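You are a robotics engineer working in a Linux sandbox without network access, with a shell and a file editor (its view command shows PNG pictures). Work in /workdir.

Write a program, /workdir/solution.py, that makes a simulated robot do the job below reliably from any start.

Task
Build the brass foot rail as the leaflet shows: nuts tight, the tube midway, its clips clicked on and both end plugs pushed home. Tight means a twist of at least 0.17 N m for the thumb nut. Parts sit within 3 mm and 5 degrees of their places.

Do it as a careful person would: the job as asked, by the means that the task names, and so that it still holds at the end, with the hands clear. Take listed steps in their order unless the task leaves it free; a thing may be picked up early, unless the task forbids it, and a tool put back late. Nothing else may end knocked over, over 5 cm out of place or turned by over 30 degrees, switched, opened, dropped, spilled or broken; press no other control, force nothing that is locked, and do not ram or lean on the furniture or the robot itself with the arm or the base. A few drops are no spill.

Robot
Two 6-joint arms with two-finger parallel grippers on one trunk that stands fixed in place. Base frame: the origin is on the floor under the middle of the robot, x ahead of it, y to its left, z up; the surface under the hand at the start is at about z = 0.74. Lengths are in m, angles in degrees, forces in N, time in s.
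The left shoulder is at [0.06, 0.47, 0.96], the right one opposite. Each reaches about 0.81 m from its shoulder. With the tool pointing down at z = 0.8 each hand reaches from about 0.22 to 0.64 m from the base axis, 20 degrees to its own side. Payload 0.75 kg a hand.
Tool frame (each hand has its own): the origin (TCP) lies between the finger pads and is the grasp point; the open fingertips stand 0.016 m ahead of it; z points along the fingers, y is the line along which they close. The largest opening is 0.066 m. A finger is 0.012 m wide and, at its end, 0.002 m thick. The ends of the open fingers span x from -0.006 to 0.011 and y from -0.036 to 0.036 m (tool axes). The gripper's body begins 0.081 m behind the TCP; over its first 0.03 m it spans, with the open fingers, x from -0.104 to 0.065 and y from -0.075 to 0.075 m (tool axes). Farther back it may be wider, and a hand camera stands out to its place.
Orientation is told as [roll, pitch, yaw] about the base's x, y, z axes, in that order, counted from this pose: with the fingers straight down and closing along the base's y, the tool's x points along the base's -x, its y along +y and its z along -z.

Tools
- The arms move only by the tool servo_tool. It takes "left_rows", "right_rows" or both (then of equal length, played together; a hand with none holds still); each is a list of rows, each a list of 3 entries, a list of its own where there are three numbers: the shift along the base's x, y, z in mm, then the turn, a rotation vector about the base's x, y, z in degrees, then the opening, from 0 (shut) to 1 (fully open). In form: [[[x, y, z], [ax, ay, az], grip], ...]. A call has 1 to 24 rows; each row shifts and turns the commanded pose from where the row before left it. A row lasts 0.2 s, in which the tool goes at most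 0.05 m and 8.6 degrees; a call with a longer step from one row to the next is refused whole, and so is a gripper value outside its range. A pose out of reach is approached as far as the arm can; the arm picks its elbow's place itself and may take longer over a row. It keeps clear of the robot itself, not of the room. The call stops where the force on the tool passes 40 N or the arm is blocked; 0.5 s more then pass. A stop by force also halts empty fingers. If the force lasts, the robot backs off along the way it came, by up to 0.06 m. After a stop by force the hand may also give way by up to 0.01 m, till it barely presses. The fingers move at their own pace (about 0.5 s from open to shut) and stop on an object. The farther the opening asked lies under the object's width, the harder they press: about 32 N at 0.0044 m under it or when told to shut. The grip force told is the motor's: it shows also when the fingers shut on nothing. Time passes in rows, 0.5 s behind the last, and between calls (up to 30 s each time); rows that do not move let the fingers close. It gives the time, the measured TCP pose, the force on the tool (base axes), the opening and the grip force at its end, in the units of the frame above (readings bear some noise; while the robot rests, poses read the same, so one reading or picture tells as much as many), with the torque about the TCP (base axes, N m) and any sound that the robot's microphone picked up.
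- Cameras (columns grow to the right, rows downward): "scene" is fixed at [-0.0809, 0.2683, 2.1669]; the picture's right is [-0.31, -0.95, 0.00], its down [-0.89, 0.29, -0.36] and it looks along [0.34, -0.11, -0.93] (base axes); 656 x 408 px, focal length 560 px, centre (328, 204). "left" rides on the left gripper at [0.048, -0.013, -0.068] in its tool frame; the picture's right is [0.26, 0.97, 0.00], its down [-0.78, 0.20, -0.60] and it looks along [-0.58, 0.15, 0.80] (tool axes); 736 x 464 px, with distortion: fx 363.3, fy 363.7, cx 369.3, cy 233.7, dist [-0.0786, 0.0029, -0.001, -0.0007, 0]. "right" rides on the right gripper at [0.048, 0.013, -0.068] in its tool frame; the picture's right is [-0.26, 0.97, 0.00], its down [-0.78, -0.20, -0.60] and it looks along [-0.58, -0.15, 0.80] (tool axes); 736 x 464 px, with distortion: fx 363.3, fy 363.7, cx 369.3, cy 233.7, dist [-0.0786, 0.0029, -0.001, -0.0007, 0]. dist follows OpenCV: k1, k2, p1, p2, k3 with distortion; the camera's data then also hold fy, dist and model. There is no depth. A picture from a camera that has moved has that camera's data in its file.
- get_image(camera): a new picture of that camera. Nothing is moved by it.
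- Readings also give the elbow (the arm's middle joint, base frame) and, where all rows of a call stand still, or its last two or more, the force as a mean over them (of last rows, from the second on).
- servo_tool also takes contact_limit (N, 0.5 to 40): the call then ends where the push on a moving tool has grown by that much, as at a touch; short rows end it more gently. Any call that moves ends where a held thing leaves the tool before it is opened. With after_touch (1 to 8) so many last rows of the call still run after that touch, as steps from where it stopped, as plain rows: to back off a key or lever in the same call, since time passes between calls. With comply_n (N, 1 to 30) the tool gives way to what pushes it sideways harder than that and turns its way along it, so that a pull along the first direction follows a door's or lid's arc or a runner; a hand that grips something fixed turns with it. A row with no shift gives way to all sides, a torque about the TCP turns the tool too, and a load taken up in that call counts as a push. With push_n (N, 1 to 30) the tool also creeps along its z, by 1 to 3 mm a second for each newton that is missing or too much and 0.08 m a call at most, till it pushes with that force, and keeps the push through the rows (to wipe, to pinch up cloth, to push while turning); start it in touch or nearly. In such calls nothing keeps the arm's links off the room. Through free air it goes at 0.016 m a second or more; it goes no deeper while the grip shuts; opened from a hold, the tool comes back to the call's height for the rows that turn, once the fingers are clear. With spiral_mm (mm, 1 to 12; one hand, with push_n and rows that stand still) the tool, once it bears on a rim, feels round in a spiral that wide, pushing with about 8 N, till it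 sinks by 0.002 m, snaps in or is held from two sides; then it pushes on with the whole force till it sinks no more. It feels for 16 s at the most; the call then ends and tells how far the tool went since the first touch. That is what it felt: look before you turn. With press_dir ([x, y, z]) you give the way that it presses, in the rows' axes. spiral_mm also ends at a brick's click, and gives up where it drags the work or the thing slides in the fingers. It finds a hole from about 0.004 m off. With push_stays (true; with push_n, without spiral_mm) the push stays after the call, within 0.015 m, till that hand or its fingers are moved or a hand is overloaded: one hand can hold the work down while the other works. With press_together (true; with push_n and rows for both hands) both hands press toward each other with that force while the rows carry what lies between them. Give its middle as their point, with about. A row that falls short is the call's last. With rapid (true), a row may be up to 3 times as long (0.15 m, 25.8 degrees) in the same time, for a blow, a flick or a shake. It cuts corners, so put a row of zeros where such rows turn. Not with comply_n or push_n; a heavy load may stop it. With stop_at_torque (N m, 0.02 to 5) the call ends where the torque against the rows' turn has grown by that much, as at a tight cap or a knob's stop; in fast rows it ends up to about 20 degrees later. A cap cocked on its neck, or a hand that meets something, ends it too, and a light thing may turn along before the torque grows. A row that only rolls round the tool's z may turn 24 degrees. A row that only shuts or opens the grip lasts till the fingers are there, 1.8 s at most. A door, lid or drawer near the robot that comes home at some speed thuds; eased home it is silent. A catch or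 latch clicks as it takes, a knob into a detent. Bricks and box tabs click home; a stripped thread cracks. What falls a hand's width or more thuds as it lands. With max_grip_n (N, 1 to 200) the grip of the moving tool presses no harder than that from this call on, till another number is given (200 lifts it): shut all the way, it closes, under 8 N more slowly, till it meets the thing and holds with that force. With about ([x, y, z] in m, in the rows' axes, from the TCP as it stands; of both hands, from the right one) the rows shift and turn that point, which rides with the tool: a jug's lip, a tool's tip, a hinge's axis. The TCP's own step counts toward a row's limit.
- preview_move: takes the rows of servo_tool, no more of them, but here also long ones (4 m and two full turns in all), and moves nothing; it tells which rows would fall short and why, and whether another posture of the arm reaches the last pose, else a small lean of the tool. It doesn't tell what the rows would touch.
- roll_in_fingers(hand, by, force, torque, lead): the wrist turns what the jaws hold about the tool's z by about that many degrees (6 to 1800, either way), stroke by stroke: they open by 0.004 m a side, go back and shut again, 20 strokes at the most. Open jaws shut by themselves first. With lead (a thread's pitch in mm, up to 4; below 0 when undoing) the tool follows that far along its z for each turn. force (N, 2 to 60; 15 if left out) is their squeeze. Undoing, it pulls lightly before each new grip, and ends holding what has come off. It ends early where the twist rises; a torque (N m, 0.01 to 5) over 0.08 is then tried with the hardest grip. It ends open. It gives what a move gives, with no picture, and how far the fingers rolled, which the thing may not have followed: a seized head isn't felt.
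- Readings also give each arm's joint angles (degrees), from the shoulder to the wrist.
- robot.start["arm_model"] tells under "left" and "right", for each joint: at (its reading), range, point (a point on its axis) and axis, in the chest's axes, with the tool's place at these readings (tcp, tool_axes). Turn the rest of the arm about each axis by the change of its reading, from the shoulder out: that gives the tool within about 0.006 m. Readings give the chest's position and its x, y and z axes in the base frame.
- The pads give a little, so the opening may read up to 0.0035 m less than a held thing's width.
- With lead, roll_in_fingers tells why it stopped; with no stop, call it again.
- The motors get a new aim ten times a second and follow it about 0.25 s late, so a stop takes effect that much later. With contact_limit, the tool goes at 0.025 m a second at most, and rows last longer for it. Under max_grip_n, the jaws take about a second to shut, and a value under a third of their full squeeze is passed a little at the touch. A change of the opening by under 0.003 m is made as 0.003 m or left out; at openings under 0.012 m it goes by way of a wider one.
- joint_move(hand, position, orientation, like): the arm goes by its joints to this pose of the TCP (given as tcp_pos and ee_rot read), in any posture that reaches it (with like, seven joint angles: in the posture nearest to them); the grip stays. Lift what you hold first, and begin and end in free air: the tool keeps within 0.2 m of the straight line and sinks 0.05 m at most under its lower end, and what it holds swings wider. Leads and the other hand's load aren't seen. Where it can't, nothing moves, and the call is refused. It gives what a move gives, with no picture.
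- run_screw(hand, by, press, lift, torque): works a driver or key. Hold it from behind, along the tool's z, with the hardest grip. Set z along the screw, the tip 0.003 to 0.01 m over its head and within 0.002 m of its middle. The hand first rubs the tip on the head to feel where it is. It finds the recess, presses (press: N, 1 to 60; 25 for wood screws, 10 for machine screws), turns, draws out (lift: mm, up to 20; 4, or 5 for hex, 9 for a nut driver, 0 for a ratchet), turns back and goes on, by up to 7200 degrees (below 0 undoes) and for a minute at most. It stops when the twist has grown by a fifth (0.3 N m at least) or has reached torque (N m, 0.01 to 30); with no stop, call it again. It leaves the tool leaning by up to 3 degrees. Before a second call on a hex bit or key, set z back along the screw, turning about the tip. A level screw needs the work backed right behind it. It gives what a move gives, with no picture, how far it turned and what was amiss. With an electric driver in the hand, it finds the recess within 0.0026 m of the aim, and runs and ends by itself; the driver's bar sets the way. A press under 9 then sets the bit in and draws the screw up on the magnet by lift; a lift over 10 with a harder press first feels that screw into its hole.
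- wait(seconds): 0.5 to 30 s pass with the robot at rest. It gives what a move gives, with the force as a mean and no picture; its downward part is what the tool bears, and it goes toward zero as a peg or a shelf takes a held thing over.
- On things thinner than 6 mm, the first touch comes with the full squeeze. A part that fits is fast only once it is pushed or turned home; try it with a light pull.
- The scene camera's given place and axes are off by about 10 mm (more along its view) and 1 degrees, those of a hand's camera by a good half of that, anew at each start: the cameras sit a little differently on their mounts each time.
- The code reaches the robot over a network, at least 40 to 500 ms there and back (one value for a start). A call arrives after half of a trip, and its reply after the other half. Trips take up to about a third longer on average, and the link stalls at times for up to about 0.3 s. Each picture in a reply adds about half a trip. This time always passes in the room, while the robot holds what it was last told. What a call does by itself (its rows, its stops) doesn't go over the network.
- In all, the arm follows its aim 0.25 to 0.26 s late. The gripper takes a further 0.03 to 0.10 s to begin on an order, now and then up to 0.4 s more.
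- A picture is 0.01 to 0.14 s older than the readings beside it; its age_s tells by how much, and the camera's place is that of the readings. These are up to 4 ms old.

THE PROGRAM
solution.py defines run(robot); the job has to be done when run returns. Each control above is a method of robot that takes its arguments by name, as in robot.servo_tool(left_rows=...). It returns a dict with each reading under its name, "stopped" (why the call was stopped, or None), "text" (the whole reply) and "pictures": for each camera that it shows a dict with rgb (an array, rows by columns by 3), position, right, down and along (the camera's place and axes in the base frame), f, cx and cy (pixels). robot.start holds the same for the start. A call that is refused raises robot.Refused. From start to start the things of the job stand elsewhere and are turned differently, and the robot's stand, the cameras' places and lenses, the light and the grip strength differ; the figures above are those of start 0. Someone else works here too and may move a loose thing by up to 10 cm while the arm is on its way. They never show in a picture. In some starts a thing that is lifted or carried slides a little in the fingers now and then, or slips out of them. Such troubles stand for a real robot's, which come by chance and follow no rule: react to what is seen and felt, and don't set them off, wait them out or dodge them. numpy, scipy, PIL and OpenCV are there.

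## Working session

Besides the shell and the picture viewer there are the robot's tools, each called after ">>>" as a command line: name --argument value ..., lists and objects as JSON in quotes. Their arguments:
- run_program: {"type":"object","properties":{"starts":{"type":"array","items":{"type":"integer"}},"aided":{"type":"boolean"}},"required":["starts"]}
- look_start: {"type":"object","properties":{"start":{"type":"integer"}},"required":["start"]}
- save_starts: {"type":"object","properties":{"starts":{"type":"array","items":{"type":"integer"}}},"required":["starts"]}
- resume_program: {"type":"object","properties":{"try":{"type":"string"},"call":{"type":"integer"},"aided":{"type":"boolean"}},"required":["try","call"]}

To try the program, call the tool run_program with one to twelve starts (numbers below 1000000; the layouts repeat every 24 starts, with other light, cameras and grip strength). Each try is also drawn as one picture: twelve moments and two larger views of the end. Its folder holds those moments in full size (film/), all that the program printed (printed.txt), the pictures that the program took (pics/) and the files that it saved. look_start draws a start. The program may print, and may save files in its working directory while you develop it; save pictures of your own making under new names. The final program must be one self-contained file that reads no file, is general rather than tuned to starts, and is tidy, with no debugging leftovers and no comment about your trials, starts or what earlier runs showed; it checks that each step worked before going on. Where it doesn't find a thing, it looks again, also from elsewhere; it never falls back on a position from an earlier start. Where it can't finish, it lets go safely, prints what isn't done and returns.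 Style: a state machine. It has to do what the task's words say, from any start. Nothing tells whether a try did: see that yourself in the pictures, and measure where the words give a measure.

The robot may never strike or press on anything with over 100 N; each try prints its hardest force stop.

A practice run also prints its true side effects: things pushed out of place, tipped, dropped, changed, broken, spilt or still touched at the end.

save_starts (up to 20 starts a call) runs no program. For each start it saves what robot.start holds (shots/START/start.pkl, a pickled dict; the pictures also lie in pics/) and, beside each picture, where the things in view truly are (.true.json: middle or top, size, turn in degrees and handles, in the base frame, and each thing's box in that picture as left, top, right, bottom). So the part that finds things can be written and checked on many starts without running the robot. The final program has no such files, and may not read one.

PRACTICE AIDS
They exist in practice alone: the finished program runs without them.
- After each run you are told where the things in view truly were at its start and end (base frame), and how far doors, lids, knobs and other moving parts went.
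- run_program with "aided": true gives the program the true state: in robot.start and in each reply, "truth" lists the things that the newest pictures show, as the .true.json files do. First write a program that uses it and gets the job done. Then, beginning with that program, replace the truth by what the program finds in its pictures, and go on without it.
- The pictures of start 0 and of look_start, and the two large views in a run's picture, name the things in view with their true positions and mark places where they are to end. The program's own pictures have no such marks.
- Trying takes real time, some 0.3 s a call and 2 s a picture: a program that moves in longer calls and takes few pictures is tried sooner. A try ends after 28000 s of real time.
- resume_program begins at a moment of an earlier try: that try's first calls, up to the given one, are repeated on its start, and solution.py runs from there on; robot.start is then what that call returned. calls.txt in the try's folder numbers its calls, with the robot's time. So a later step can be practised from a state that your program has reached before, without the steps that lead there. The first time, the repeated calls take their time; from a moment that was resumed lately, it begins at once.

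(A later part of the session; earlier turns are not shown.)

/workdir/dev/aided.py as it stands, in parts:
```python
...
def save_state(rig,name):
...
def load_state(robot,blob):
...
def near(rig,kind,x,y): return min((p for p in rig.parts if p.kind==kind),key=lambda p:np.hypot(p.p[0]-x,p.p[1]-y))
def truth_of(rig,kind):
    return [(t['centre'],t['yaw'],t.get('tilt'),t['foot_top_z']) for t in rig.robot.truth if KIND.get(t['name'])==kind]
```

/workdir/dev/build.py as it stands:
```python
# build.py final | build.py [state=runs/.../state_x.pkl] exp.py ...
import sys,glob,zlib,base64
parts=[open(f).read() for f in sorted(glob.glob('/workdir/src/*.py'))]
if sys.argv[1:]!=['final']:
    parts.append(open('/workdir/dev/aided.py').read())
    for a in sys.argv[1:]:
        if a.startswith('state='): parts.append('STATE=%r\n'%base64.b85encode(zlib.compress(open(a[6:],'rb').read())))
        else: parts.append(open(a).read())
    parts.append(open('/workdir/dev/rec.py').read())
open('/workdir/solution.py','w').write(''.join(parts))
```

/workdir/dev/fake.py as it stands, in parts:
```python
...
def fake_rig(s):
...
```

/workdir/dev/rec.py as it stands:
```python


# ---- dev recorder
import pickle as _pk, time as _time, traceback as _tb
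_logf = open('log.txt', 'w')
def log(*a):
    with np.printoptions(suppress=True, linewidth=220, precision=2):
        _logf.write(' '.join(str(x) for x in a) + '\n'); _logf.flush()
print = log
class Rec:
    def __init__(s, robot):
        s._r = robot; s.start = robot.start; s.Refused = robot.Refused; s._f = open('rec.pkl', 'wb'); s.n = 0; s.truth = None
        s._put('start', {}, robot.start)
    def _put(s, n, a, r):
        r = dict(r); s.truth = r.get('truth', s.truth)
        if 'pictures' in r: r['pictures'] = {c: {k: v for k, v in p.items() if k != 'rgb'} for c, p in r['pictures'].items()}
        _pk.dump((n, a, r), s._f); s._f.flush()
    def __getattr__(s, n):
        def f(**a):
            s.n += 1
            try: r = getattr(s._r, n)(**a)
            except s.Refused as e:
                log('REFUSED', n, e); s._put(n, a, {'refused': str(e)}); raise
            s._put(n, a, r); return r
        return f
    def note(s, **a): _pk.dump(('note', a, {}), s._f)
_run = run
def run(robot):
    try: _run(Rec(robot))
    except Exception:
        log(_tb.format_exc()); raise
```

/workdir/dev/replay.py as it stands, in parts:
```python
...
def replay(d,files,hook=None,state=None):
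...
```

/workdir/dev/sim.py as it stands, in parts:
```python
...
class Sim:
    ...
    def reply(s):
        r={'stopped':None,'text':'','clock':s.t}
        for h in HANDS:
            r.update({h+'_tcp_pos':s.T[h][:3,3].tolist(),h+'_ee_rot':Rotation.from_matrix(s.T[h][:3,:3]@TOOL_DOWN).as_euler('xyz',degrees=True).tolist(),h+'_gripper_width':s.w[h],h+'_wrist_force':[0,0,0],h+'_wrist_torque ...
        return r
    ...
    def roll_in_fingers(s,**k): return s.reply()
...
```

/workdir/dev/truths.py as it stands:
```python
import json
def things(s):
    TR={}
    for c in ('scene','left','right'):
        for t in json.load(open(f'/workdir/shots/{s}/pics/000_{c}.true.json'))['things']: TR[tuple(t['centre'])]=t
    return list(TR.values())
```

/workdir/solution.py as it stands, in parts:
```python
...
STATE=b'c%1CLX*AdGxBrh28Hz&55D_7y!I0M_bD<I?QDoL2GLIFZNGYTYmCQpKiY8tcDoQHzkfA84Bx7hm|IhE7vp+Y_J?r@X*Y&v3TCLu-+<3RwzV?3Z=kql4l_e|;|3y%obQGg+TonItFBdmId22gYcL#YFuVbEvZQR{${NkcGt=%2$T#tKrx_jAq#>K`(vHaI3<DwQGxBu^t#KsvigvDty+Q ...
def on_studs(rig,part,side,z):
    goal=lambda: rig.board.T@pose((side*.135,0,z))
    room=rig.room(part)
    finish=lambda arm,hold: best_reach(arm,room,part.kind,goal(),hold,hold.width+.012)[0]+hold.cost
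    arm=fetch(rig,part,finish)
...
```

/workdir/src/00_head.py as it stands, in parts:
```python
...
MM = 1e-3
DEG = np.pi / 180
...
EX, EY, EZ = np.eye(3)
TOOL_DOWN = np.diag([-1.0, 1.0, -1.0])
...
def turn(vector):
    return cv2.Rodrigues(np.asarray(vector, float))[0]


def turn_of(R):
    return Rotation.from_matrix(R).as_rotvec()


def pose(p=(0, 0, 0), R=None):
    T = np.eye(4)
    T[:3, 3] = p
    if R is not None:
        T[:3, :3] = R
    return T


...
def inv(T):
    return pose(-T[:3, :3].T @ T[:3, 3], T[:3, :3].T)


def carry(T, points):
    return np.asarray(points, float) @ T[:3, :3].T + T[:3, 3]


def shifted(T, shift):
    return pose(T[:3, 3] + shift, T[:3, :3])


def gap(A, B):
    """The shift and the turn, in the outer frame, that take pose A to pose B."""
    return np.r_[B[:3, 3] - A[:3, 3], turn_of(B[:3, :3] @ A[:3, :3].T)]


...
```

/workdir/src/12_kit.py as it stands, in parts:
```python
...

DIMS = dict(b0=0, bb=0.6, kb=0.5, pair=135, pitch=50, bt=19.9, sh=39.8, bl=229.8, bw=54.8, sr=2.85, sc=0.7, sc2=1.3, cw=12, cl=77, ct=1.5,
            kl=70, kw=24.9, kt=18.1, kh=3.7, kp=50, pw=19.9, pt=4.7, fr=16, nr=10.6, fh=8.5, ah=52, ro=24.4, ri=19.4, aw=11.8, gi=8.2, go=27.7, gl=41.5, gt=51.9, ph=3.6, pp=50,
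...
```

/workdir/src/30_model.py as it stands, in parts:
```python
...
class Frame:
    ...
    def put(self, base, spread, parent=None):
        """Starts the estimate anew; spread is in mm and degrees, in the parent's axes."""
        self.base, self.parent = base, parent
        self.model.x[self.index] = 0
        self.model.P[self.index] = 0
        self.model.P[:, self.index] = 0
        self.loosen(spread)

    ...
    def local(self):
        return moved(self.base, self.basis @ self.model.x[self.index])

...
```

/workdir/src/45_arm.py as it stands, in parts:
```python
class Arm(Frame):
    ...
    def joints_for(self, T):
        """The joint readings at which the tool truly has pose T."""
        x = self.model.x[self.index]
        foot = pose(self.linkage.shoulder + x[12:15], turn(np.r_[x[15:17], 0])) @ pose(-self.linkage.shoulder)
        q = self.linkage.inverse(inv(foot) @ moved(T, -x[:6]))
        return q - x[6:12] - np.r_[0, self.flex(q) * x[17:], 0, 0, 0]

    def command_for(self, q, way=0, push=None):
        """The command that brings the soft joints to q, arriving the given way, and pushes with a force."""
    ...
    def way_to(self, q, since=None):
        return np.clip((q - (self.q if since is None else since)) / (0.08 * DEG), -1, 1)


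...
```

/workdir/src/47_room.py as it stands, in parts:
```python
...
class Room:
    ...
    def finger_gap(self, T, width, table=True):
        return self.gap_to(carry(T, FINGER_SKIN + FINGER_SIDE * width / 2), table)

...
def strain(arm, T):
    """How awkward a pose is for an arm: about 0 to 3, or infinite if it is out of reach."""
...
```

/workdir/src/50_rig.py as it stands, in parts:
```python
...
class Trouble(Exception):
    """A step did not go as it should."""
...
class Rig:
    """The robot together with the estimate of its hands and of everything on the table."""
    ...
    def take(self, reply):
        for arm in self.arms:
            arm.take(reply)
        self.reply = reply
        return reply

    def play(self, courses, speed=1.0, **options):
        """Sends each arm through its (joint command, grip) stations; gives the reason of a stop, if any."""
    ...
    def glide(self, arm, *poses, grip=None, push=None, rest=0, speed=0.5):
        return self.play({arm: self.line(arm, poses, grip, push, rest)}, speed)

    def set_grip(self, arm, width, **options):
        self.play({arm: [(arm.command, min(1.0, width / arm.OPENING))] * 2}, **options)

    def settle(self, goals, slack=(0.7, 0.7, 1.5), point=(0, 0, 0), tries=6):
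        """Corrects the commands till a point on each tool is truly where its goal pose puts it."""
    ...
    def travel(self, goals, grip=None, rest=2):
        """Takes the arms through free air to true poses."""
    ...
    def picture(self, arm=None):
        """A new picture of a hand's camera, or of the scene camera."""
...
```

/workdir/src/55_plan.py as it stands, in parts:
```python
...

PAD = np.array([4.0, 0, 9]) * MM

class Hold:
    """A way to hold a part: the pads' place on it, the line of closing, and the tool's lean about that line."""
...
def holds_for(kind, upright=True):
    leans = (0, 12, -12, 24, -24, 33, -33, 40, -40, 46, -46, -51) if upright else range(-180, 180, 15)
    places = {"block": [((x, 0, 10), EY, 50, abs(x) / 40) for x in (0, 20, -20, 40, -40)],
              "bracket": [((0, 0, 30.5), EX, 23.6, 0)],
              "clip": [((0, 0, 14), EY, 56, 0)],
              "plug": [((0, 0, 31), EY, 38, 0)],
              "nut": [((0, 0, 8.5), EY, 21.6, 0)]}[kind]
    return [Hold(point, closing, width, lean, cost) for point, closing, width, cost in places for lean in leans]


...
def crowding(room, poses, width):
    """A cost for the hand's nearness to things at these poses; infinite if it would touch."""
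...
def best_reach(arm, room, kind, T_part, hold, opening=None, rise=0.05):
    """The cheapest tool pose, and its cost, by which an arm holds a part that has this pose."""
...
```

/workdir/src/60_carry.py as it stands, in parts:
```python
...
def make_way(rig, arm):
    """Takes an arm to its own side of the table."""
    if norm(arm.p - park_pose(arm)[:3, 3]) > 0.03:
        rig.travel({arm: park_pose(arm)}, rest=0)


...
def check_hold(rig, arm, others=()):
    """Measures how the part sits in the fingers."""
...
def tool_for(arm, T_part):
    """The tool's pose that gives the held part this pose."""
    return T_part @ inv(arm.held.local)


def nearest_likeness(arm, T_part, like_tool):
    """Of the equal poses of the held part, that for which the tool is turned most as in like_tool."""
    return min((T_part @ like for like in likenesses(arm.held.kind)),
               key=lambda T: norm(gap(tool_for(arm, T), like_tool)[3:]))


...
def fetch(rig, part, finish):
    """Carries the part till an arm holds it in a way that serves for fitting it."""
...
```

View /workdir/v/a.png

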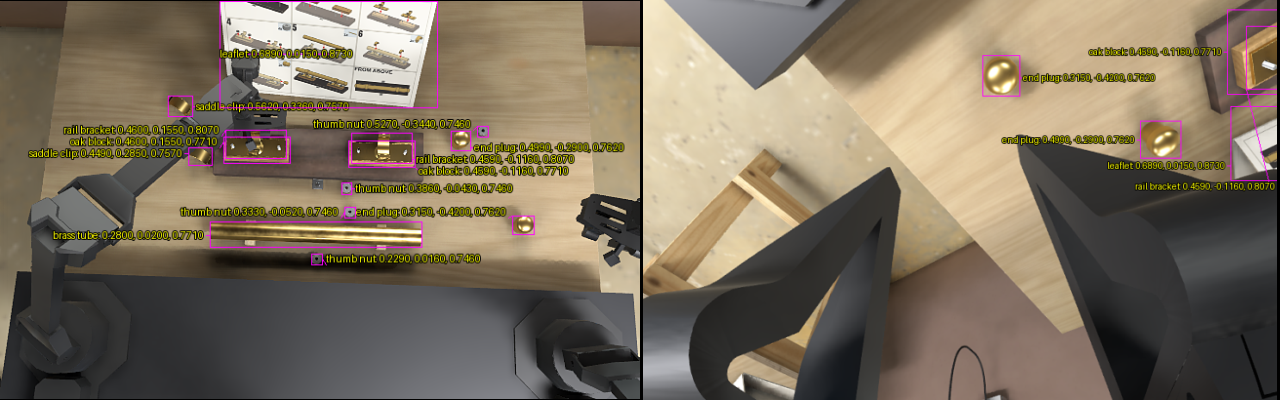

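```bash
cd /workdir; sed -i 's/DIMS = dict(b0=0, bb=0.6, kb=0.5, /DIMS = dict(b0=0, bb=0, kb=0, /' src/12_kit.py; tail -2 runs/012_start9/calls.txt
python3 - <<'E'
s=open('src/55_plan.py').read()
s=s.replace('"nut": [((0, 0, 8.5), EY, 21.6, 0)]','"nut": [((-3.3, 0, 8.5), EY, 21.6, 0)]')
open('src/55_plan.py','w').write(s)
E
cat > dev/e2.py <<'E'
def nut_truth(rig,xy):
    return [(t['centre'],t['yaw'],t['tilt']) for t in rig.robot.truth if t['name']=='thumb nut' and np.hypot(t['centre'][0]-xy[0],t['centre'][1]-xy[1])<.02]
def run(robot):
    rig=load_state(robot,STATE); R=rig.right
    for p in rig.parts:
        if p.parent is rig.board: p.base[2,3]+=.0023; rig.model.x[p.index[2]]=0
    make_way(rig,rig.left)
    T=pose(carry(rig.board.T,(-.135,0,.0427+.033+.0152)),turn(EZ*90*DEG)@TOOL_DOWN); T=shifted(T,-T[:3,0]*.004)
    rig.travel({R:shifted(T,EZ*.04)},grip=0); rig.glide(R,shifted(T,EZ*.004),rest=1)
    for f in (3,10,20,28):
        rig.glide(R,T,push=-EZ*f,rest=2,speed=.2); log('press',f,gap(T,R.T)/U,R.force,rig.reply['text'][-100:])
    rig.picture(R); log(truth_of(rig,'bracket'),truth_of(rig,'block'))
    rig.glide(R,shifted(T,EZ*.05))
    nut=near(rig,'nut',.386,-.043); goal=lambda h: rig.board.T@pose((-.185,0,h))
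    room=rig.room(nut)
    finish=lambda arm,hold: best_reach(arm,room,'nut',goal(.046),hold,.03)[0]+abs(hold.lean)
    arm=fetch(rig,nut,finish)
    planned=best_reach(arm,room,'nut',goal(.046),arm.hold,.03)[1]
    like=inv(goal(.046))@nearest_likeness(arm,goal(.046),planned)
    at=lambda h: tool_for(arm,goal(h)@like)
    br=near(rig,'bracket',.46,-.116)
    rig.travel({arm:at(.085)}); check_hold(rig,arm,[rig.board,br])
    rig.glide(arm,at(.068),rest=2); check_hold(rig,arm,[rig.board,br]); log('local',nut.local[:3,3]/MM,turn_of(nut.local[:3,:3]@TOOL_DOWN)/DEG)
    ok=rig.settle({arm:at(.063)},(.5,.5,1.5),point=nut.local[:3,3]); log('settled',ok,gap(goal(0)@like,nut.T)/U,arm.force)
    save_state(rig,'f')
    for h in (.059,.057,.055):
        rig.glide(arm,at(h),push=-EZ*1,speed=.15,rest=1); log('down',h,gap(goal(0)@like,nut.T)/U,arm.force,rig.reply['text'][-100:])
    rig.picture(arm); log(nut_truth(rig,goal(0)[:2,3]))
    save_state(rig,'g')
    for i in range(3):
        r=rig.take(robot.roll_in_fingers(hand=arm.name,by=360,force=15,lead=1.0)); log(r['text']); log(gap(goal(0)@like,nut.T)/U)
        rig.picture(arm); log(nut_truth(rig,goal(0)[:2,3]))
E
python3 dev/build.py state=runs/012_start9/state_e.pkl dev/e2.py
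```

```text
161 231.7 s servo_tool
162 231.8 s get_image
```

>>> resume_program --try "012_start9" --call 162 --aided true

```text
start 9: the program ran to its end; ended at 451 s after 38 calls; force stops 0; side effects: none; picture: runs/013_start9/film.png
truly, at the start (base frame, m): oak block middle [0.392, 0.429, 0.749], turned 0.0 degrees; rail bracket middle [0.635, -0.364, 0.766], turned 103.0 degrees; oak block middle [0.372, 0.273, 0.749], turned -91.0 degrees; rail bracket middle [0.306, -0.294, 0.766], turned 120.0 degrees; brass tube middle [0.28, 0.02, 0.771], turned 180.0 degrees; end plug middle [0.499, -0.29, 0.762], turned -101.0 degrees; end plug middle [0.315, -0.42, 0.762], turned -88.0 degrees; thumb nut middle [0.229, 0.016, 0.746], turned -89.0 degrees; thumb nut middle [0.333, -0.052, 0.746], turned 180.0 degrees; thumb nut middle [0.386, -0.043, 0.746], turned -55.0 degrees; thumb nut middle [0.527, -0.344, 0.746], turned -105.0 degrees; saddle clip middle [0.449, 0.285, 0.757], turned -25.0 degrees; saddle clip middle [0.562, 0.336, 0.757], turned 148.0 degrees; leaflet middle [0.689, 0.015, 0.873], turned -94.0 degrees
truly, at the end (base frame, m): oak block middle [0.46, 0.155, 0.771], turned -90.0 degrees; rail bracket middle [0.46, -0.114, 0.807], turned 90.0 degrees; oak block middle [0.46, -0.114, 0.771], turned 89.0 degrees; rail bracket middle [0.46, 0.155, 0.807], turned -90.0 degrees; brass tube middle [0.28, 0.02, 0.771], turned 180.0 degrees; end plug middle [0.499, -0.29, 0.762], turned -101.0 degrees; end plug middle [0.315, -0.42, 0.762], turned -88.0 degrees; thumb nut middle [0.229, 0.016, 0.746], turned -89.0 degrees; thumb nut middle [0.333, -0.052, 0.746], turned 180.0 degrees; thumb nut middle [0.46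, -0.165, 0.798], turned -177.0 degrees; thumb nut middle [0.527, -0.344, 0.746], turned -105.0 degrees; saddle clip middle [0.449, 0.285, 0.757], turned -25.0 degrees; saddle clip middle [0.562, 0.336, 0.757], turned 148.0 degrees; leaflet middle [0.689, 0.015, 0.873], turned -94.0 degrees
```

```bash
cd /workdir; cat $(ls -d runs/* | tail -1)/log.txt
```

```text
press 3 [-1.15  0.82 -1.54 -0.33  0.17  0.31] [1.4 1.4 4.9] n: [-0.0003, -0.0003, 0.9601]
chest axes: [[1.0, 0.0, 0.0001], [0.0, 1.0, 0.0], [-0.0001, 0.0, 1.0]]
press 10 [-1.27  0.34 -1.45 -0.13 -0.12  0.33] [9.7 9.7 2.4] n: [-0.0002, -0.0002, 0.9601]
chest axes: [[1.0, 0.0, 0.0], [0.0, 1.0, -0.0001], [0.0, 0.0001, 1.0]]
press 20 [-1.33 -0.67 -1.9  -0.53 -0.03  0.32] [-3.9 -2.2 16. ] 0004, -0.0002, 0.9601]
chest axes: [[1.0, 0.0, 0.0003], [0.0, 1.0, -0.0001], [-0.0003, 0.0001, 1.0]]
press 28 [-1.23 -0.66 -1.89 -0.53 -0.13  0.32] [ 3.7  5.1 16.3] 0004, -0.0002, 0.9601]
chest axes: [[1.0, 0.0, 0.0003], [0.0, 1.0, -0.0001], [-0.0003, 0.0001, 1.0]]
[([0.459, -0.116, 0.807], 90.0, 0, [0.781, 0.833]), ([0.46, 0.155, 0.807], -90.0, 0, [0.781, 0.833])] [([0.46, 0.155, 0.771], -90.0, 0, [0.762, 0.781]), ([0.459, -0.116, 0.771], 90.0, 0, [0.762, 0.781])]
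plan nut right 1.67 None time 0.7
grasp nut right lean 0 [-3.3  0.   8.5] found 0.5655608189736857 shift [-0.45 -0.43 -0.    0.   -0.   -0.  ]
  at [ 0.16  0.1   1.3  -0.09 -0.13  0.18]
  width 0.0208 [-0.53  0.07  0.99 -0.22  0.16  0.26]
  hold [0.53 0.72 0.65] [-0.32 -0.28  1.41 -0.84  0.68  0.12] width 0.0208
  hold [0.56 0.68 0.6 ] [ 0.1   0.   -0.13  0.01  0.15  0.09] width 0.0208
local [-0.1  -0.28 19.77] [-0.33  1.19 60.2 ]
settled False [-1.83 -2.08 61.6  -0.38  0.28 -0.14] [-9.4 -6.1  0.7]
SAVED f call 190
down 0.059 [ 0.04 -0.8  58.99 -0.22 -0.04 -0.02] [-7.9 -6.3  3.3] position: [-0.0002, -0.0003, 0.9601]
chest axes: [[1.0, 0.0, 0.0], [0.0, 1.0, 0.0], [0.0, 0.0, 1.0]]
down 0.057 [ 0.21  0.1  56.45  0.09 -0.09  0.  ] [0.3 1.6 2.8] position: [-0.0002, -0.0003, 0.9601]
chest axes: [[1.0, 0.0, 0.0], [0.0, 1.0, 0.0], [0.0, 0.0, 1.0]]
down 0.055 [ 0.58  0.18 54.08 -0.17  0.05 -0.01] [-3.9 -4.   2.7] position: [-0.0002, -0.0003, 0.9601]
chest axes: [[1.0, 0.0, 0.0], [0.0, 1.0, 0.0], [0.0, 0.0, 1.0]]
[([0.46, -0.166, 0.801], 0.0, 1)]
SAVED g call 194
clock: 342.7
left_tcp_pos: [0.2586, 0.4449, 1.0424]
left_ee_rot: [2.4, 0.7, 12.4]
left_wrist_force: [0.1, -0.8, 0.5]
left_wrist_torque: [0.02, 0.03, -0.03]
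left_gripper_width: 0.0357
left_grasp_force: 0.0
left_joint angles: [9.2, -29.2, 0.0, 120.9, -2.0, 89.9, 21.6]
left_elbow: [-0.0329, 0.485, 1.251]
right_tcp_pos: [0.4612, -0.1669, 0.8179]
right_ee_rot: [-1.3, 1.7, -129.0]
right_wrist_force: [-0.7, -0.2, -2.4]
right_wrist_torque: [0.0, -0.13, 0.0]
right_gripper_width: 0.066
right_grasp_force: 0.0
right_joint angles: [36.4, 38.4, 0.0, 79.5, 2.0, 60.8, 164.4]
right_elbow: [0.248, -0.3321, 1.1581]
chest position: [-0.0002, -0.0003, 0.9601]
chest axes: [[1.0, 0.0, 0.0], [0.0, 1.0, 0.0], [0.0, 0.0, 1.0]]
stopped: the force on the tool changed by as much as was asked; the commanded pose is now the measured one
fingers rolled: 171.0
strokes: 3
[  2.21  -2.97  56.82  -2.58  -0.04 171.56]
[([0.46, -0.165, 0.798], -170.0, 0)]
clock: 407.4
left_tcp_pos: [0.2587, 0.4447, 1.0424]
left_ee_rot: [2.4, 0.7, 12.4]
left_wrist_force: [0.1, -0.7, -0.3]
left_mean force: [0.1, -0.01, -0.09]
left_wrist_torque: [-0.01, -0.03, 0.01]
left_gripper_width: 0.0357
left_grasp_force: 0.0
left_joint angles: [9.2, -29.2, 0.0, 120.9, -2.0, 89.9, 21.6]
left_elbow: [-0.0329, 0.485, 1.251]
right_tcp_pos: [0.4568, -0.1603, 0.8009]
right_ee_rot: [-0.8, 2.8, -92.3]
right_wrist_force: [-3.9, -2.8, -0.4]
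right_mean force: [-2.6, -1.67, 0.03]
right_wrist_torque: [0.13, -0.02, -0.16]
right_gripper_width: 0.066
right_grasp_force: 0.0
right_joint angles: [36.9, 40.3, 0.0, 79.7, 3.1, 58.9, 127.6]
right_elbow: [0.2508, -0.3261, 1.1498]
chest position: [-0.0002, -0.0003, 0.9601]
chest axes: [[1.0, 0.0, 0.0], [0.0, 1.0, 0.0], [0.0, 0.0, 1.0]]
fingers rolled: 23.0
strokes: 3
stopped: it turns too hard, or the strokes slip, at about 0.98 N m
[  -2.6     3.58   39.68    1.27    1.48 -151.66]
[([0.46, -0.165, 0.798], -177.0, 0)]
clock: 450.9
left_tcp_pos: [0.2587, 0.4447, 1.0424]
left_ee_rot: [2.4, 0.7, 12.4]
left_wrist_force: [0.2, -0.5, -0.4]
left_wrist_torque: [0.01, 0.05, 0.03]
left_gripper_width: 0.0357
left_grasp_force: 0.0
left_joint angles: [9.2, -29.2, 0.0, 120.9, -2.0, 89.9, 21.6]
left_elbow: [-0.0329, 0.485, 1.251]
right_tcp_pos: [0.4582, -0.1655, 0.8243]
right_ee_rot: [-2.8, 1.2, -134.1]
right_wrist_force: [3.1, 0.5, -1.2]
right_wrist_torque: [-0.01, -0.12, 0.14]
right_gripper_width: 0.066
right_grasp_force: 0.1
right_joint angles: [36.2, 37.9, 0.0, 79.1, 3.3, 62.3, 168.7]
right_elbow: [0.2472, -0.3329, 1.16]
chest position: [-0.0002, -0.0003, 0.9601]
chest axes: [[1.0, 0.0, 0.0], [0.0, 1.0, 0.0], [0.0, 0.0, 1.0]]
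stopped: the force on the tool changed by as much as was asked; the commanded pose is now the measured one
fingers rolled: 0.0
strokes: 1
[ -1.27  -1.4   63.1   -0.6   -0.69 166.44]
[([0.46, -0.165, 0.798], -177.0, 0)]
```

```bash
cd /workdir; ls runs | tail -3; ls runs/013_start9 runs/013_start9/pics | tr '\n' ' '; tail -8 runs/013_start9/calls.txt
python3 - <<'E'
import cv2,numpy as np,glob
fs=sorted(glob.glob('/workdir/runs/013_start9/pics/*_right.png'))[-4:]
ims=[cv2.rotate(cv2.imread(f),cv2.ROTATE_180)[120:464,120:620] for f in fs]
cv2.imwrite('/workdir/v/a.png',np.vstack([np.hstack(ims[:2]),np.hstack(ims[2:])]))
E
```

```text
011_start9
012_start9
013_start9
runs/013_start9: calls.txt film film.png log.txt pics printed.txt rec.pkl solution.py state_f.pkl state_g.pkl  runs/013_start9/pics: 193_left.json 193_left.png 202_right.json 202_right.png 206_right.json 206_right.png 216_right.json 216_right.png 218_right.json 218_right.png 229_right.json 229_right.png 232_right.json 232_right.png 235_right.json 235_right.png 238_right.json 238_right.png 193 276.7 s servo_tool
194 276.8 s get_image
195 342.7 s roll_in_fingers
196 342.8 s get_image
197 407.4 s roll_in_fingers
198 407.6 s get_image
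199 450.9 s roll_in_fingers
200 451.1 s get_image
```

View /workdir/v/a.png

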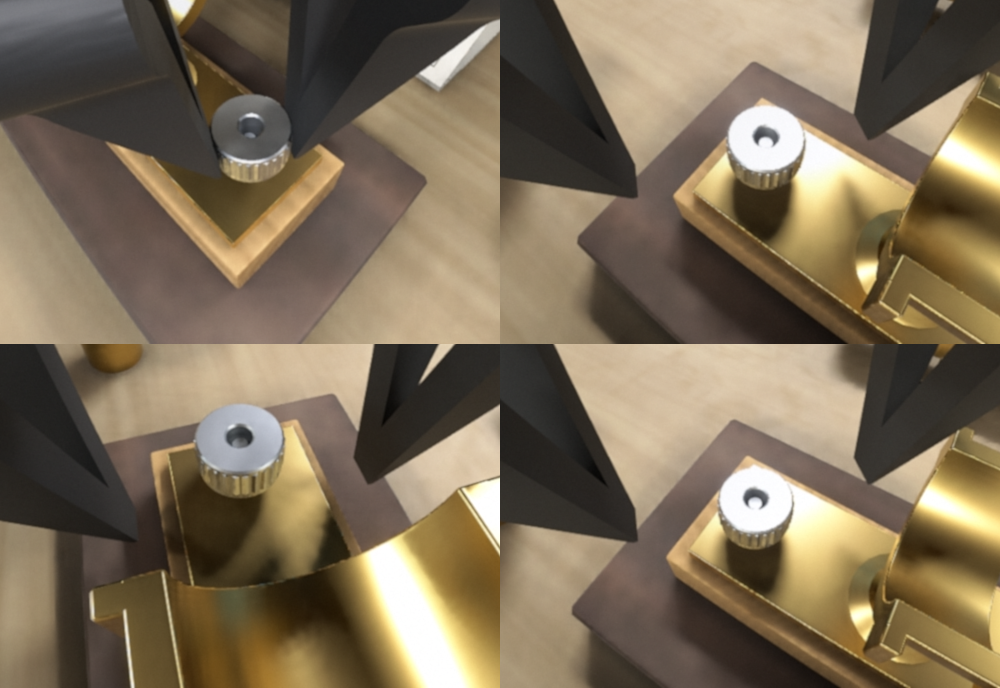

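```bash
cd /workdir; cat > dev/e3.py <<'E'
def nut_truth(rig,xy):
    return [(t['centre'],t['yaw'],t['tilt'],t['foot_top_z']) for t in rig.robot.truth if t['name']=='thumb nut' and np.hypot(t['centre'][0]-xy[0],t['centre'][1]-xy[1])<.02]
def run(robot):
    rig=load_state(robot,STATE); arm=rig.right; nut=arm.held
    goal=lambda h: rig.board.T@pose((-.185,0,h))
    log('q',arm.q/DEG)
    def show(tag):
        rig.picture(arm); log(tag,'q5',round(arm.q[5]/DEG,1),round(arm.command[5]/DEG,1),(inv(goal(0))@arm.T)[:3,3]/MM,'w',arm.width,'F',arm.force,'M',arm.torque,nut_truth(rig,goal(0)[:2,3]),[l for l in rig.reply['text'].split('\n') if 'sound' in l or 'hear' in l or 'click' in l])
    h=nut.local[2,3]
    def tool(z,q5):
        T=pose(goal(z+h).__getitem__((slice(0,3),3)),TOOL_DOWN); q=arm.joints_for(T); q[5]=q5; return q
    z=.054
    for k in range(3):
        z-=.002
        q=tool(z,arm.q[5]); rig.play({arm:[(arm.command_for(q,arm.way_to(q),-EZ*2),0)]*2},.3); show('push')
    z=arm.p[2]-.74-h
    q0=arm.q[5]
    for k in range(12):
        for part in range(2):
            q=tool(z,q0+60*DEG*(part+1)); c=arm.command_for(q,np.array([0,.5,0,0,0,1]),-EZ*1)
            rig.play({arm:[(c,0)]*2}); show(f'turn {k}')
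        z=arm.p[2]-.74-h
        rig.set_grip(arm,.03)
        q=tool(z,q0); rig.play({arm:[(arm.command_for(q,np.array([0,0,0,0,0,-1])),.03/.066)]*2}); rig.set_grip(arm,0)
E
python3 dev/build.py state=runs/013_start9/state_g.pkl dev/e3.py
```

```text
(no output)
```

>>> resume_program --try "013_start9" --call 194 --aided true

```text
start 9: the program ran to its end; ended at 421 s after 90 calls; force stops 0; side effects: rail nut2 is still touched; picture: runs/014_start9/film.png
truly, at the start (base frame, m): oak block middle [0.392, 0.429, 0.749], turned 0.0 degrees; rail bracket middle [0.635, -0.364, 0.766], turned 103.0 degrees; oak block middle [0.372, 0.273, 0.749], turned -91.0 degrees; rail bracket middle [0.306, -0.294, 0.766], turned 120.0 degrees; brass tube middle [0.28, 0.02, 0.771], turned 180.0 degrees; end plug middle [0.499, -0.29, 0.762], turned -101.0 degrees; end plug middle [0.315, -0.42, 0.762], turned -88.0 degrees; thumb nut middle [0.229, 0.016, 0.746], turned -89.0 degrees; thumb nut middle [0.333, -0.052, 0.746], turned 180.0 degrees; thumb nut middle [0.386, -0.043, 0.746], turned -55.0 degrees; thumb nut middle [0.527, -0.344, 0.746], turned -105.0 degrees; saddle clip middle [0.449, 0.285, 0.757], turned -25.0 degrees; saddle clip middle [0.562, 0.336, 0.757], turned 148.0 degrees; leaflet middle [0.689, 0.015, 0.873], turned -94.0 degrees
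truly, at the end (base frame, m): oak block middle [0.46, 0.155, 0.771], turned -90.0 degrees; rail bracket middle [0.459, -0.114, 0.807], turned 90.0 degrees; oak block middle [0.459, -0.116, 0.771], turned 90.0 degrees; rail bracket middle [0.46, 0.155, 0.807], turned -90.0 degrees; brass tube middle [0.28, 0.02, 0.771], turned 180.0 degrees; end plug middle [0.499, -0.29, 0.762], turned -101.0 degrees; thumb nut middle [0.229, 0.016, 0.746], turned -89.0 degrees; thumb nut middle [0.333, -0.052, 0.746], turned 180.0 degrees; thumb nut middle [0.46, -0.165, 0.794], turned 90.0 degrees; thumb nut middle [0.527, -0.344, 0.746], turned -105.0 degrees; saddle clip middle [0.449, 0.285, 0.757], turned -25.0 degrees; saddle clip middle [0.562, 0.336, 0.757], turned 148.0 degrees; leaflet middle [0.689, 0.015, 0.873], turned -94.0 degrees
```

```bash
cd /workdir; cat $(ls -d runs/* | tail -1)/log.txt
```

```text
q [ 36.85  49.55  69.11   1.81  59.41 -23.45]
push q5 -23.6 -23.4 [ 0.09  0.03 70.77] w 0.0205 F [-8.7 -5.1  2.8] M [ 0.   -0.19 -0.06] [([0.46, -0.165, 0.798], -3.0, 0, [0.792, 0.804])] []
push q5 -23.6 -23.5 [ 0.11  0.01 70.62] w 0.0205 F [7.3 6.5 2.2] M [-0.09  0.18  0.12] [([0.46, -0.165, 0.798], -3.0, 0, [0.792, 0.804])] []
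push q5 -23.5 -23.5 [ 0.15  0.   70.42] w 0.0205 F [-6.9 -4.4  8.3] M [ 0.05 -0.08  0.17] [([0.46, -0.165, 0.798], -3.0, 0, [0.792, 0.804])] []
turn 0 q5 36.1 36.9 [ 0.54  0.15 70.54] w 0.0205 F [-3.8 -2.1  0. ] M [ 0.   -0.14  0.11] [([0.46, -0.165, 0.798], -63.0, 0, [0.792, 0.804])] []
turn 0 q5 96.4 96.9 [ 0.82 -0.18 70.22] w 0.0205 F [-1.5 -1.4  2.5] M [-0.09 -0.12  0.16] [([0.46, -0.165, 0.798], -124.0, 0, [0.792, 0.804])] []
turn 1 q5 36.6 36.9 [ 0.48 -0.12 70.14] w 0.02 F [-6.1 -5.  -0.3] M [ 0.12 -0.17  0.07] [([0.46, -0.165, 0.797], 179.0, 0, [0.791, 0.803])] []
turn 1 q5 96.0 96.9 [ 0.44 -0.3  70.09] w 0.02 F [ 0.7 -0.1  2.9] M [-0.13 -0.04  0.15] [([0.46, -0.165, 0.797], 120.0, 0, [0.791, 0.803])] []
turn 2 q5 36.5 36.9 [ 0.59  0.14 69.91] w 0.0208 F [-6.1 -4.4 -0.6] M [ 0.18 -0.08  0.09] [([0.46, -0.165, 0.797], 59.0, 0, [0.791, 0.803])] []
turn 2 q5 96.5 96.9 [ 0.9  -0.17 69.68] w 0.0208 F [-7.9 -5.8  0.8] M [ 0.23 -0.18  0.08] [([0.46, -0.165, 0.797], -1.0, 0, [0.791, 0.803])] []
turn 3 q5 36.5 36.9 [ 0.47 -0.83 69.44] w 0.0208 F [-2.9 -2.5  1.1] M [ 0.06 -0.01  0.14] [([0.46, -0.165, 0.797], -61.0, 0, [0.791, 0.803])] []
turn 3 q5 96.5 96.9 [-0.01 -0.58 69.49] w 0.0208 F [-6.4 -4.7  1.5] M [ 0.04 -0.25  0.19] [([0.46, -0.165, 0.797], -121.0, 0, [0.791, 0.803])] []
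turn 4 q5 36.5 36.9 [ 0.59 -0.14 69.21] w 0.02 F [-2.2 -2.5  1.9] M [ 0.12 -0.02  0.13] [([0.46, -0.165, 0.796], 180.0, 0, [0.79, 0.802])] []
turn 4 q5 96.5 96.9 [ 0.57 -0.43 69.14] w 0.02 F [ 0.6 -1.6  3.5] M [-0.01  0.14  0.09] [([0.46, -0.165, 0.796], 120.0, 0, [0.79, 0.802])] []
turn 5 q5 36.6 36.9 [ 0.68 -0.56 69.04] w 0.0208 F [-1.2 -2.3  2.6] M [-0.01  0.14  0.14] [([0.46, -0.165, 0.796], 60.0, 0, [0.79, 0.802])] []
turn 5 q5 96.8 96.9 [ 0.32 -0.58 69.01] w 0.0208 F [-1.1 -2.8  2. ] M [ 0.1  -0.08  0.17] [([0.46, -0.165, 0.796], 0.0, 0, [0.79, 0.802])] []
turn 6 q5 36.8 36.9 [ 0.8  -0.9  68.93] w 0.0208 F [ 0.7 -1.4  2. ] M [0.04 0.18 0.06] [([0.46, -0.165, 0.796], -60.0, 0, [0.79, 0.802])] []
turn 6 q5 96.9 96.9 [ 0.15 -0.83 68.78] w 0.0208 F [-4.1 -5.   2.8] M [0.02 0.07 0.11] [([0.46, -0.165, 0.796], -120.0, 0, [0.79, 0.802])] []
turn 7 q5 36.9 36.9 [ 0.69 -2.32 68.84] w 0.02 F [-0.9 -2.   2.8] M [ 0.01 -0.02  0.17] [([0.46, -0.165, 0.795], 179.0, 0, [0.789, 0.801])] []
turn 7 q5 96.9 96.9 [-1.21 -1.51 68.68] w 0.02 F [-3.3 -4.7  3.7] M [0.12 0.02 0.08] [([0.46, -0.165, 0.795], 120.0, 0, [0.789, 0.801])] []
turn 8 q5 36.8 36.9 [ 0.61 -2.81 67.81] w 0.0208 F [-0.8 -2.6  1.2] M [-0.1   0.04  0.15] [([0.46, -0.165, 0.795], 59.0, 0, [0.789, 0.801])] []
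turn 8 q5 96.6 96.9 [-1.67 -2.01 67.61] w 0.0208 F [ 1.4 -1.4  4. ] M [0.03 0.02 0.16] [([0.46, -0.165, 0.795], -1.0, 0, [0.789, 0.801])] []
turn 9 q5 36.8 36.9 [ 0.62 -3.34 67.41] w 0.0205 F [-0.6 -2.9  0.8] M [-0.02 -0.07  0.14] [([0.46, -0.165, 0.795], -63.0, 0, [0.789, 0.801])] []
turn 9 q5 97.0 96.9 [-2.13 -2.11 67.17] w 0.0205 F [-5.1 -6.6  3.2] M [ 0.   -0.25  0.24] [([0.46, -0.165, 0.795], -123.0, 0, [0.789, 0.801])] []
turn 10 q5 37.1 36.9 [ 0.78 -3.77 67.47] w 0.02 F [4.2 0.7 1.5] M [-0.08  0.12  0.08] [([0.46, -0.165, 0.794], 178.0, 0, [0.788, 0.8])] []
turn 10 q5 97.0 96.9 [-2.32 -2.34 67.22] w 0.02 F [-6.2 -8.3  4.1] M [ 0.07 -0.22  0.18] [([0.46, -0.165, 0.794], 118.0, 0, [0.788, 0.8])] []
turn 11 q5 37.1 36.9 [ 0.7  -5.03 67.33] w 0.0203 F [ 1.8 -3.2  2.1] M [-0.03 -0.03  0.14] [([0.46, -0.165, 0.794], 75.0, 0, [0.788, 0.8])] []
turn 11 q5 97.2 96.9 [-3.21 -2.86 67.02] w 0.0203 F [-8.2 -9.4  5.1] M [ 0.09 -0.22  0.19] [([0.46, -0.165, 0.794], 14.0, 0, [0.788, 0.8])] []
```

```bash
cd /workdir
cat dev/fake.py dev/t12.py; python3 -c "
import pickle;b=pickle.load(open('dev/boards.pkl','rb'));print(type(b));print(b if len(str(b))<3000 else str(b)[:1500])"
```

```text
# a kinematic stand-in robot (no pictures) to catch crashes and time the planner
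exec(open('/workdir/dev/lib.py').read()); exec(open('/workdir/dev/truths.py').read()); exec(open('/workdir/dev/aided.py').read())
log=print
def fake_rig(s):
    class R: pass
    r=R(); r.start=pickle.load(open(f'/workdir/shots/{s}/start.pkl','rb')); rig=Rig(r)
    for t in things(s):
        if t['name'] in KIND:
            p=Part(rig.model,KIND[t['name']]); p.put(truepose(t),[0]*6); rig.parts.append(p)
    tube=[p for p in rig.parts if p.kind=='tube'][0]
    rig.board=b=Part(rig.model,'board'); b.put(flat_pose(tube.p[0]+.18,tube.p[1],TABLE_Z,np.pi/2),[0]*6); rig.parts.append(b)
    return rig
exec(open('/workdir/dev/fake.py').read())
for s in map(int,sys.argv[1:]):
    rig=fake_rig(s)
    for kind,z in (('block',.02),('bracket',.038)):
        P=sorted([p for p in rig.parts if p.kind==kind],key=lambda p:p.p[1])
        for part,side in zip(P,(-1,1)):
            goal=rig.board.T@pose((side*.135,0,z)); room=rig.room(part)
            finish=lambda arm,hold: best_reach(arm,room,part.kind,goal,hold,hold.width+.012)[0]+hold.cost
            out=''
            for i in range(3):
                t0=time.time(); leg=plan_leg(rig,part,finish)
                if leg is None: out+=' NONE'; break
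                out+=f' | {leg.arm.name} lean {leg.hold.lean} x{leg.hold.point[0]*1e3:.0f} cost {leg.cost:.1f} t {time.time()-t0:.1f}'
                if leg.rest is None: break
                out+=f' -> {(leg.rest[:3,3]*1e3).round()} {yaw_of(leg.rest)/DEG:.0f}'; part.put(leg.rest,[0]*6)
            print(s,kind,side,out); part.put(goal,[0]*6)
<class 'dict'>
{0: array([[ 0.18199666, -0.98329915,  0.        ,  1.07877035],
       [ 0.98329915,  0.18199666,  0.        , -0.01058088],
       [ 0.        ,  0.        ,  1.        ,  0.74      ],
       [ 0.        ,  0.        ,  0.        ,  1.        ]]), 1: array([[ 2.10410826e-04, -9.99999978e-01,  0.00000000e+00,
         5.10741269e-01],
       [ 9.99999978e-01,  2.10410826e-04,  0.00000000e+00,
        -1.26171769e-01],
       [ 0.00000000e+00,  0.00000000e+00,  1.00000000e+00,
         7.40000000e-01],
       [ 0.00000000e+00,  0.00000000e+00,  0.00000000e+00,
         1.00000000e+00]]), 2: array([[-0.00281851, -0.99999603,  0.        ,  0.51104885],
       [ 0.99999603, -0.00281851,  0.        ,  0.07112676],
       [ 0.        ,  0.        ,  1.        ,  0.74      ],
       [ 0.        ,  0.        ,  0.        ,  1.        ]]), 3: array([[-0.00256599, -0.99999671,  0.        ,  0.51041861],
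       [ 0.99999671, -0.00256599,  0.        ,  0.06410069],
       [ 0.        ,  0.        ,  1.        ,  0.74      ],
       [ 0.        ,  0.        ,  0.        ,  1.        ]]), 4: array([[ 0.30545038, -0.95220799,  0.        ,  1.10139399],
       [ 0.95220799,  0.30545038,  0.        , -0.26360078],
       [ 0.        ,  0.        ,  1.        ,  0.74      ],
       [ 0.        ,  0.        ,  0.        ,  1.        ]]), 5: array([[-0.00214057, -0.99999771,  0.        ,  0.51017975],
       [ 0.99999771, -0.00214057,  0.        ,  0.07309956],
       [ 0.        ,  0.        ,
```

```bash
cd /workdir; python3 - <<'E'
s=open('src/55_plan.py').read()
s=s.replace('PAD = np.array([4.0, 0, 9]) * MM','PAD = np.array([3.2, 0, 9]) * MM')
s=s.replace('"nut": [((-3.3, 0, 8.5), EY, 21.6, 0)]','"nut": [((0, 0, 8.5), EY, 21.6, 0)]')
open('src/55_plan.py','w').write(s)
E
cat > src/70_nuts.py <<'E'


# ---------------------------------------------------------------- turning the nuts

BLOCK_Z, BRACKET_Z, PLATE_Z, THREAD_Z, STUD_Z = 0.0223, 0.0407, 0.0454, 0.052, 0.060
STROKE_STEP = 7.5 * DEG
STROKE_OPENING = 0.029


def plan_strokes(rig, nut, seat):
    """The arm, and its tool's poses one step apart, for the best clockwise stroke round a nut on its seat."""
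    room, options = rig.room(nut), []
    for lean in (0, 12, -12, 20, -20, 27, -27, 33, -33, 39, -39, 44, -44, -49):
        hold = Hold((0, 0, 8.7 + min(abs(lean), 25) / 14), EY, 21.6, lean)
        poses = [seat @ pose(R=turn(-EZ * a)) @ hold.tool for a in np.arange(0, 2 * np.pi - 0.01, STROKE_STEP)]
        for arm in rig.arms:
            costs = np.array([strain(arm, T) for T in poses])
            for i in np.flatnonzero(costs < np.inf):
                costs[i] += crowding(room, [poses[i]], STROKE_OPENING)
            for first, count in itertools.product(range(len(poses)), range(4, 23)):
                i = np.arange(first, first + count + 1) % len(poses)
                cost = 40 / count + costs[i].mean() + 0.3 * costs[i].max() + (lean / 30) ** 2
                if cost < np.inf:
                    options.append((cost, arm, hold, [poses[k] for k in i]))
        if lean <= 0 and options and min(option[0] for option in options) < 2 + (lean / 30) ** 2 + 0.5:
            break
    for cost, arm, hold, poses in sorted(options, key=lambda option: option[0]):
        if np.abs(np.diff([arm.joints_for(T) for T in poses], axis=0)).max() < 0.6:
            return cost, arm, hold, poses
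    raise Trouble("no way to turn a nut")
E
cat > dev/t18.py <<'E'
exec(open('/workdir/dev/fake.py').read())
for s in range(24):
    rig=fake_rig(s); B=rig.board.T
    for kind,z in (('block',BLOCK_Z),('bracket',BRACKET_Z)):
        for p,side in zip([p for p in rig.parts if p.kind==kind],(-1,1)): p.put(B@pose((side*.135,0,z)),[0]*6)
    nut=[p for p in rig.parts if p.kind=='nut'][0]; out=f'{s:2d} {B[0,3]:.2f} {B[1,3]:+.3f}'; t0=time.time()
    for x in (-.185,-.085,.085,.185):
        try:
            c,arm,hold,P=plan_strokes(rig,nut,B@pose((x,0,PLATE_Z)))
            out+=f' | {arm.name[0]} lean {hold.lean:3d} span {7.5*(len(P)-1):3.0f} c {c:4.1f} gap {min(rig.room(nut).finger_gap(T,STROKE_OPENING) for T in P)*1e3:.1f}'
        except Trouble: out+=' | NONE'
    print(out,round(time.time()-t0,1))
E
python3 dev/t18.py
```

```text
 0 0.51 +0.070 | r lean   0 span 142 c  4.3 gap 2.2 | l lean -27 span  75 c  7.5 gap 2.1 | l lean   0 span 165 c  3.7 gap 2.2 | l lean   0 span 150 c  4.0 gap 2.2 2.7
 1 0.51 -0.130 | r lean   0 span 158 c  3.9 gap 2.2 | r lean   0 span 165 c  3.7 gap 2.2 | r lean -20 span 105 c  5.6 gap 2.1 | l lean -20 span 105 c  5.4 gap 2.1 2.8
 2 0.51 +0.070 | r lean   0 span 142 c  4.3 gap 2.2 | l lean -27 span  75 c  7.5 gap 2.1 | l lean   0 span 165 c  3.7 gap 2.2 | l lean   0 span 150 c  4.0 gap 2.2 2.7
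 3 0.51 +0.070 | r lean   0 span 142 c  4.3 gap 2.2 | l lean -27 span  75 c  7.5 gap 2.1 | l lean   0 span 165 c  3.7 gap 2.2 | l lean   0 span 150 c  4.0 gap 2.2 2.7
 4 0.56 +0.020 | r lean   0 span 150 c  4.7 gap 2.2 | NONE | l lean  27 span  30 c 12.9 gap 2.8 | l lean   0 span 150 c  4.0 gap 2.2 2.5
 5 0.51 +0.070 | r lean   0 span 142 c  4.3 gap 2.2 | l lean -27 span  75 c  7.5 gap 2.1 | l lean   0 span 165 c  3.7 gap 2.2 | l lean   0 span 150 c  4.0 gap 2.2 2.6
 6 0.56 +0.020 | r lean   0 span 150 c  4.7 gap 2.2 | NONE | l lean  27 span  30 c 12.9 gap 2.8 | l lean   0 span 150 c  4.0 gap 2.2 2.5
 7 0.56 -0.080 | r lean   0 span 150 c  3.9 gap 2.2 | r lean   0 span 165 c  4.4 gap 2.4 | r lean  44 span  38 c 13.0 gap 2.8 | l lean -20 span  98 c  5.8 gap 2.1 2.2
 8 0.51 +0.070 | r lean   0 span 142 c  4.3 gap 2.2 | l lean -27 span  75 c  7.5 gap 2.1 | l lean   0 span 165 c  3.7 gap 2.2 | l lean   0 span 150 c  4.0 gap 2.2 2.9
 9 0.46 +0.020 | r lean -12 span 165 c  4.0 gap 2.2 | r lean   0 span 165 c  3.8 gap 2.4 | l lean   0 span 165 c  3.7 gap 2.2 | l lean -12 span 165 c  4.0 gap 2.2 2.9
10 0.61 -0.030 | r lean -20 span  98 c  5.8 gap 2.1 | NONE | NONE | l lean -27 span  82 c  6.5 gap 2.1 1.7
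11 0.51 +0.120 | r lean -20 span 112 c  5.3 gap 2.1 | l lean -20 span  98 c  5.7 gap 2.1 | l lean   0 span 165 c  3.7 gap 2.2 | l lean   0 span 158 c  3.9 gap 2.2 3.2
12 0.51 -0.130 | r lean   0 span 158 c  3.9 gap 2.2 | r lean   0 span 165 c  3.7 gap 2.2 | r lean -20 span 105 c  5.6 gap 2.1 | l lean -20 span 105 c  5.4 gap 2.1 2.6
13 0.56 +0.070 | r lean -20 span  98 c  5.6 gap 2.1 | l lean  44 span  30 c 14.7 gap 2.8 | l lean   0 span 165 c  5.1 gap 2.4 | l lean   0 span 150 c  3.9 gap 2.2 2.7
14 0.51 +0.070 | r lean   0 span 142 c  4.3 gap 2.2 | l lean -27 span  75 c  7.5 gap 2.1 | l lean   0 span 165 c  3.7 gap 2.2 | l lean   0 span 150 c  4.0 gap 2.2 2.5
15 0.56 +0.070 | r lean -20 span  98 c  5.6 gap 2.1 | l lean  44 span  30 c 14.7 gap 2.8 | l lean   0 span 165 c  5.1 gap 2.4 | l lean   0 span 150 c  3.9 gap 2.2 3.2
16 0.51 +0.070 | r lean   0 span 142 c  4.3 gap 2.2 | l lean -27 span  75 c  7.5 gap 2.1 | l lean   0 span 165 c  3.7 gap 2.2 | l lean   0 span 150 c  4.0 gap 2.2 2.5
17 0.51 +0.070 | r lean   0 span 142 c  4.3 gap 2.2 | l lean -27 span  75 c  7.5 gap 2.1 | l lean   0 span 165 c  3.7 gap 2.2 | l lean   0 span 150 c  4.0 gap 2.2 2.5
18 0.51 -0.130 | r lean   0 span 158 c  3.9 gap 2.2 | r lean   0 span 165 c  3.7 gap 2.2 | r lean -20 span 105 c  5.6 gap 2.1 | l lean -20 span 105 c  5.4 gap 2.1 3.6
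19 0.61 -0.030 | r lean -20 span  98 c  5.8 gap 2.1 | NONE | NONE | l lean -27 span  82 c  6.5 gap 2.1 1.6
20 0.51 +0.070 | r lean   0 span 142 c  4.3 gap 2.2 | l lean -27 span  75 c  7.5 gap 2.1 | l lean   0 span 165 c  3.7 gap 2.2 | l lean   0 span 150 c  4.0 gap 2.2 2.6
21 0.51 +0.070 | r lean   0 span 142 c  4.3 gap 2.2 | l lean -27 span  75 c  7.5 gap 2.1 | l lean   0 span 165 c  3.7 gap 2.2 | l lean   0 span 150 c  4.0 gap 2.2 2.4
22 0.51 +0.070 | r lean   0 span 142 c  4.3 gap 2.2 | l lean -27 span  75 c  7.5 gap 2.1 | l lean   0 span 165 c  3.7 gap 2.2 | l lean   0 span 150 c  4.0 gap 2.2 2.2
23 0.51 +0.070 | r lean   0 span 142 c  4.3 gap 2.2 | l lean -27 span  75 c  7.5 gap 2.1 | l lean   0 span 165 c  3.7 gap 2.2 | l lean   0 span 150 c  4.0 gap 2.2 2.2
```

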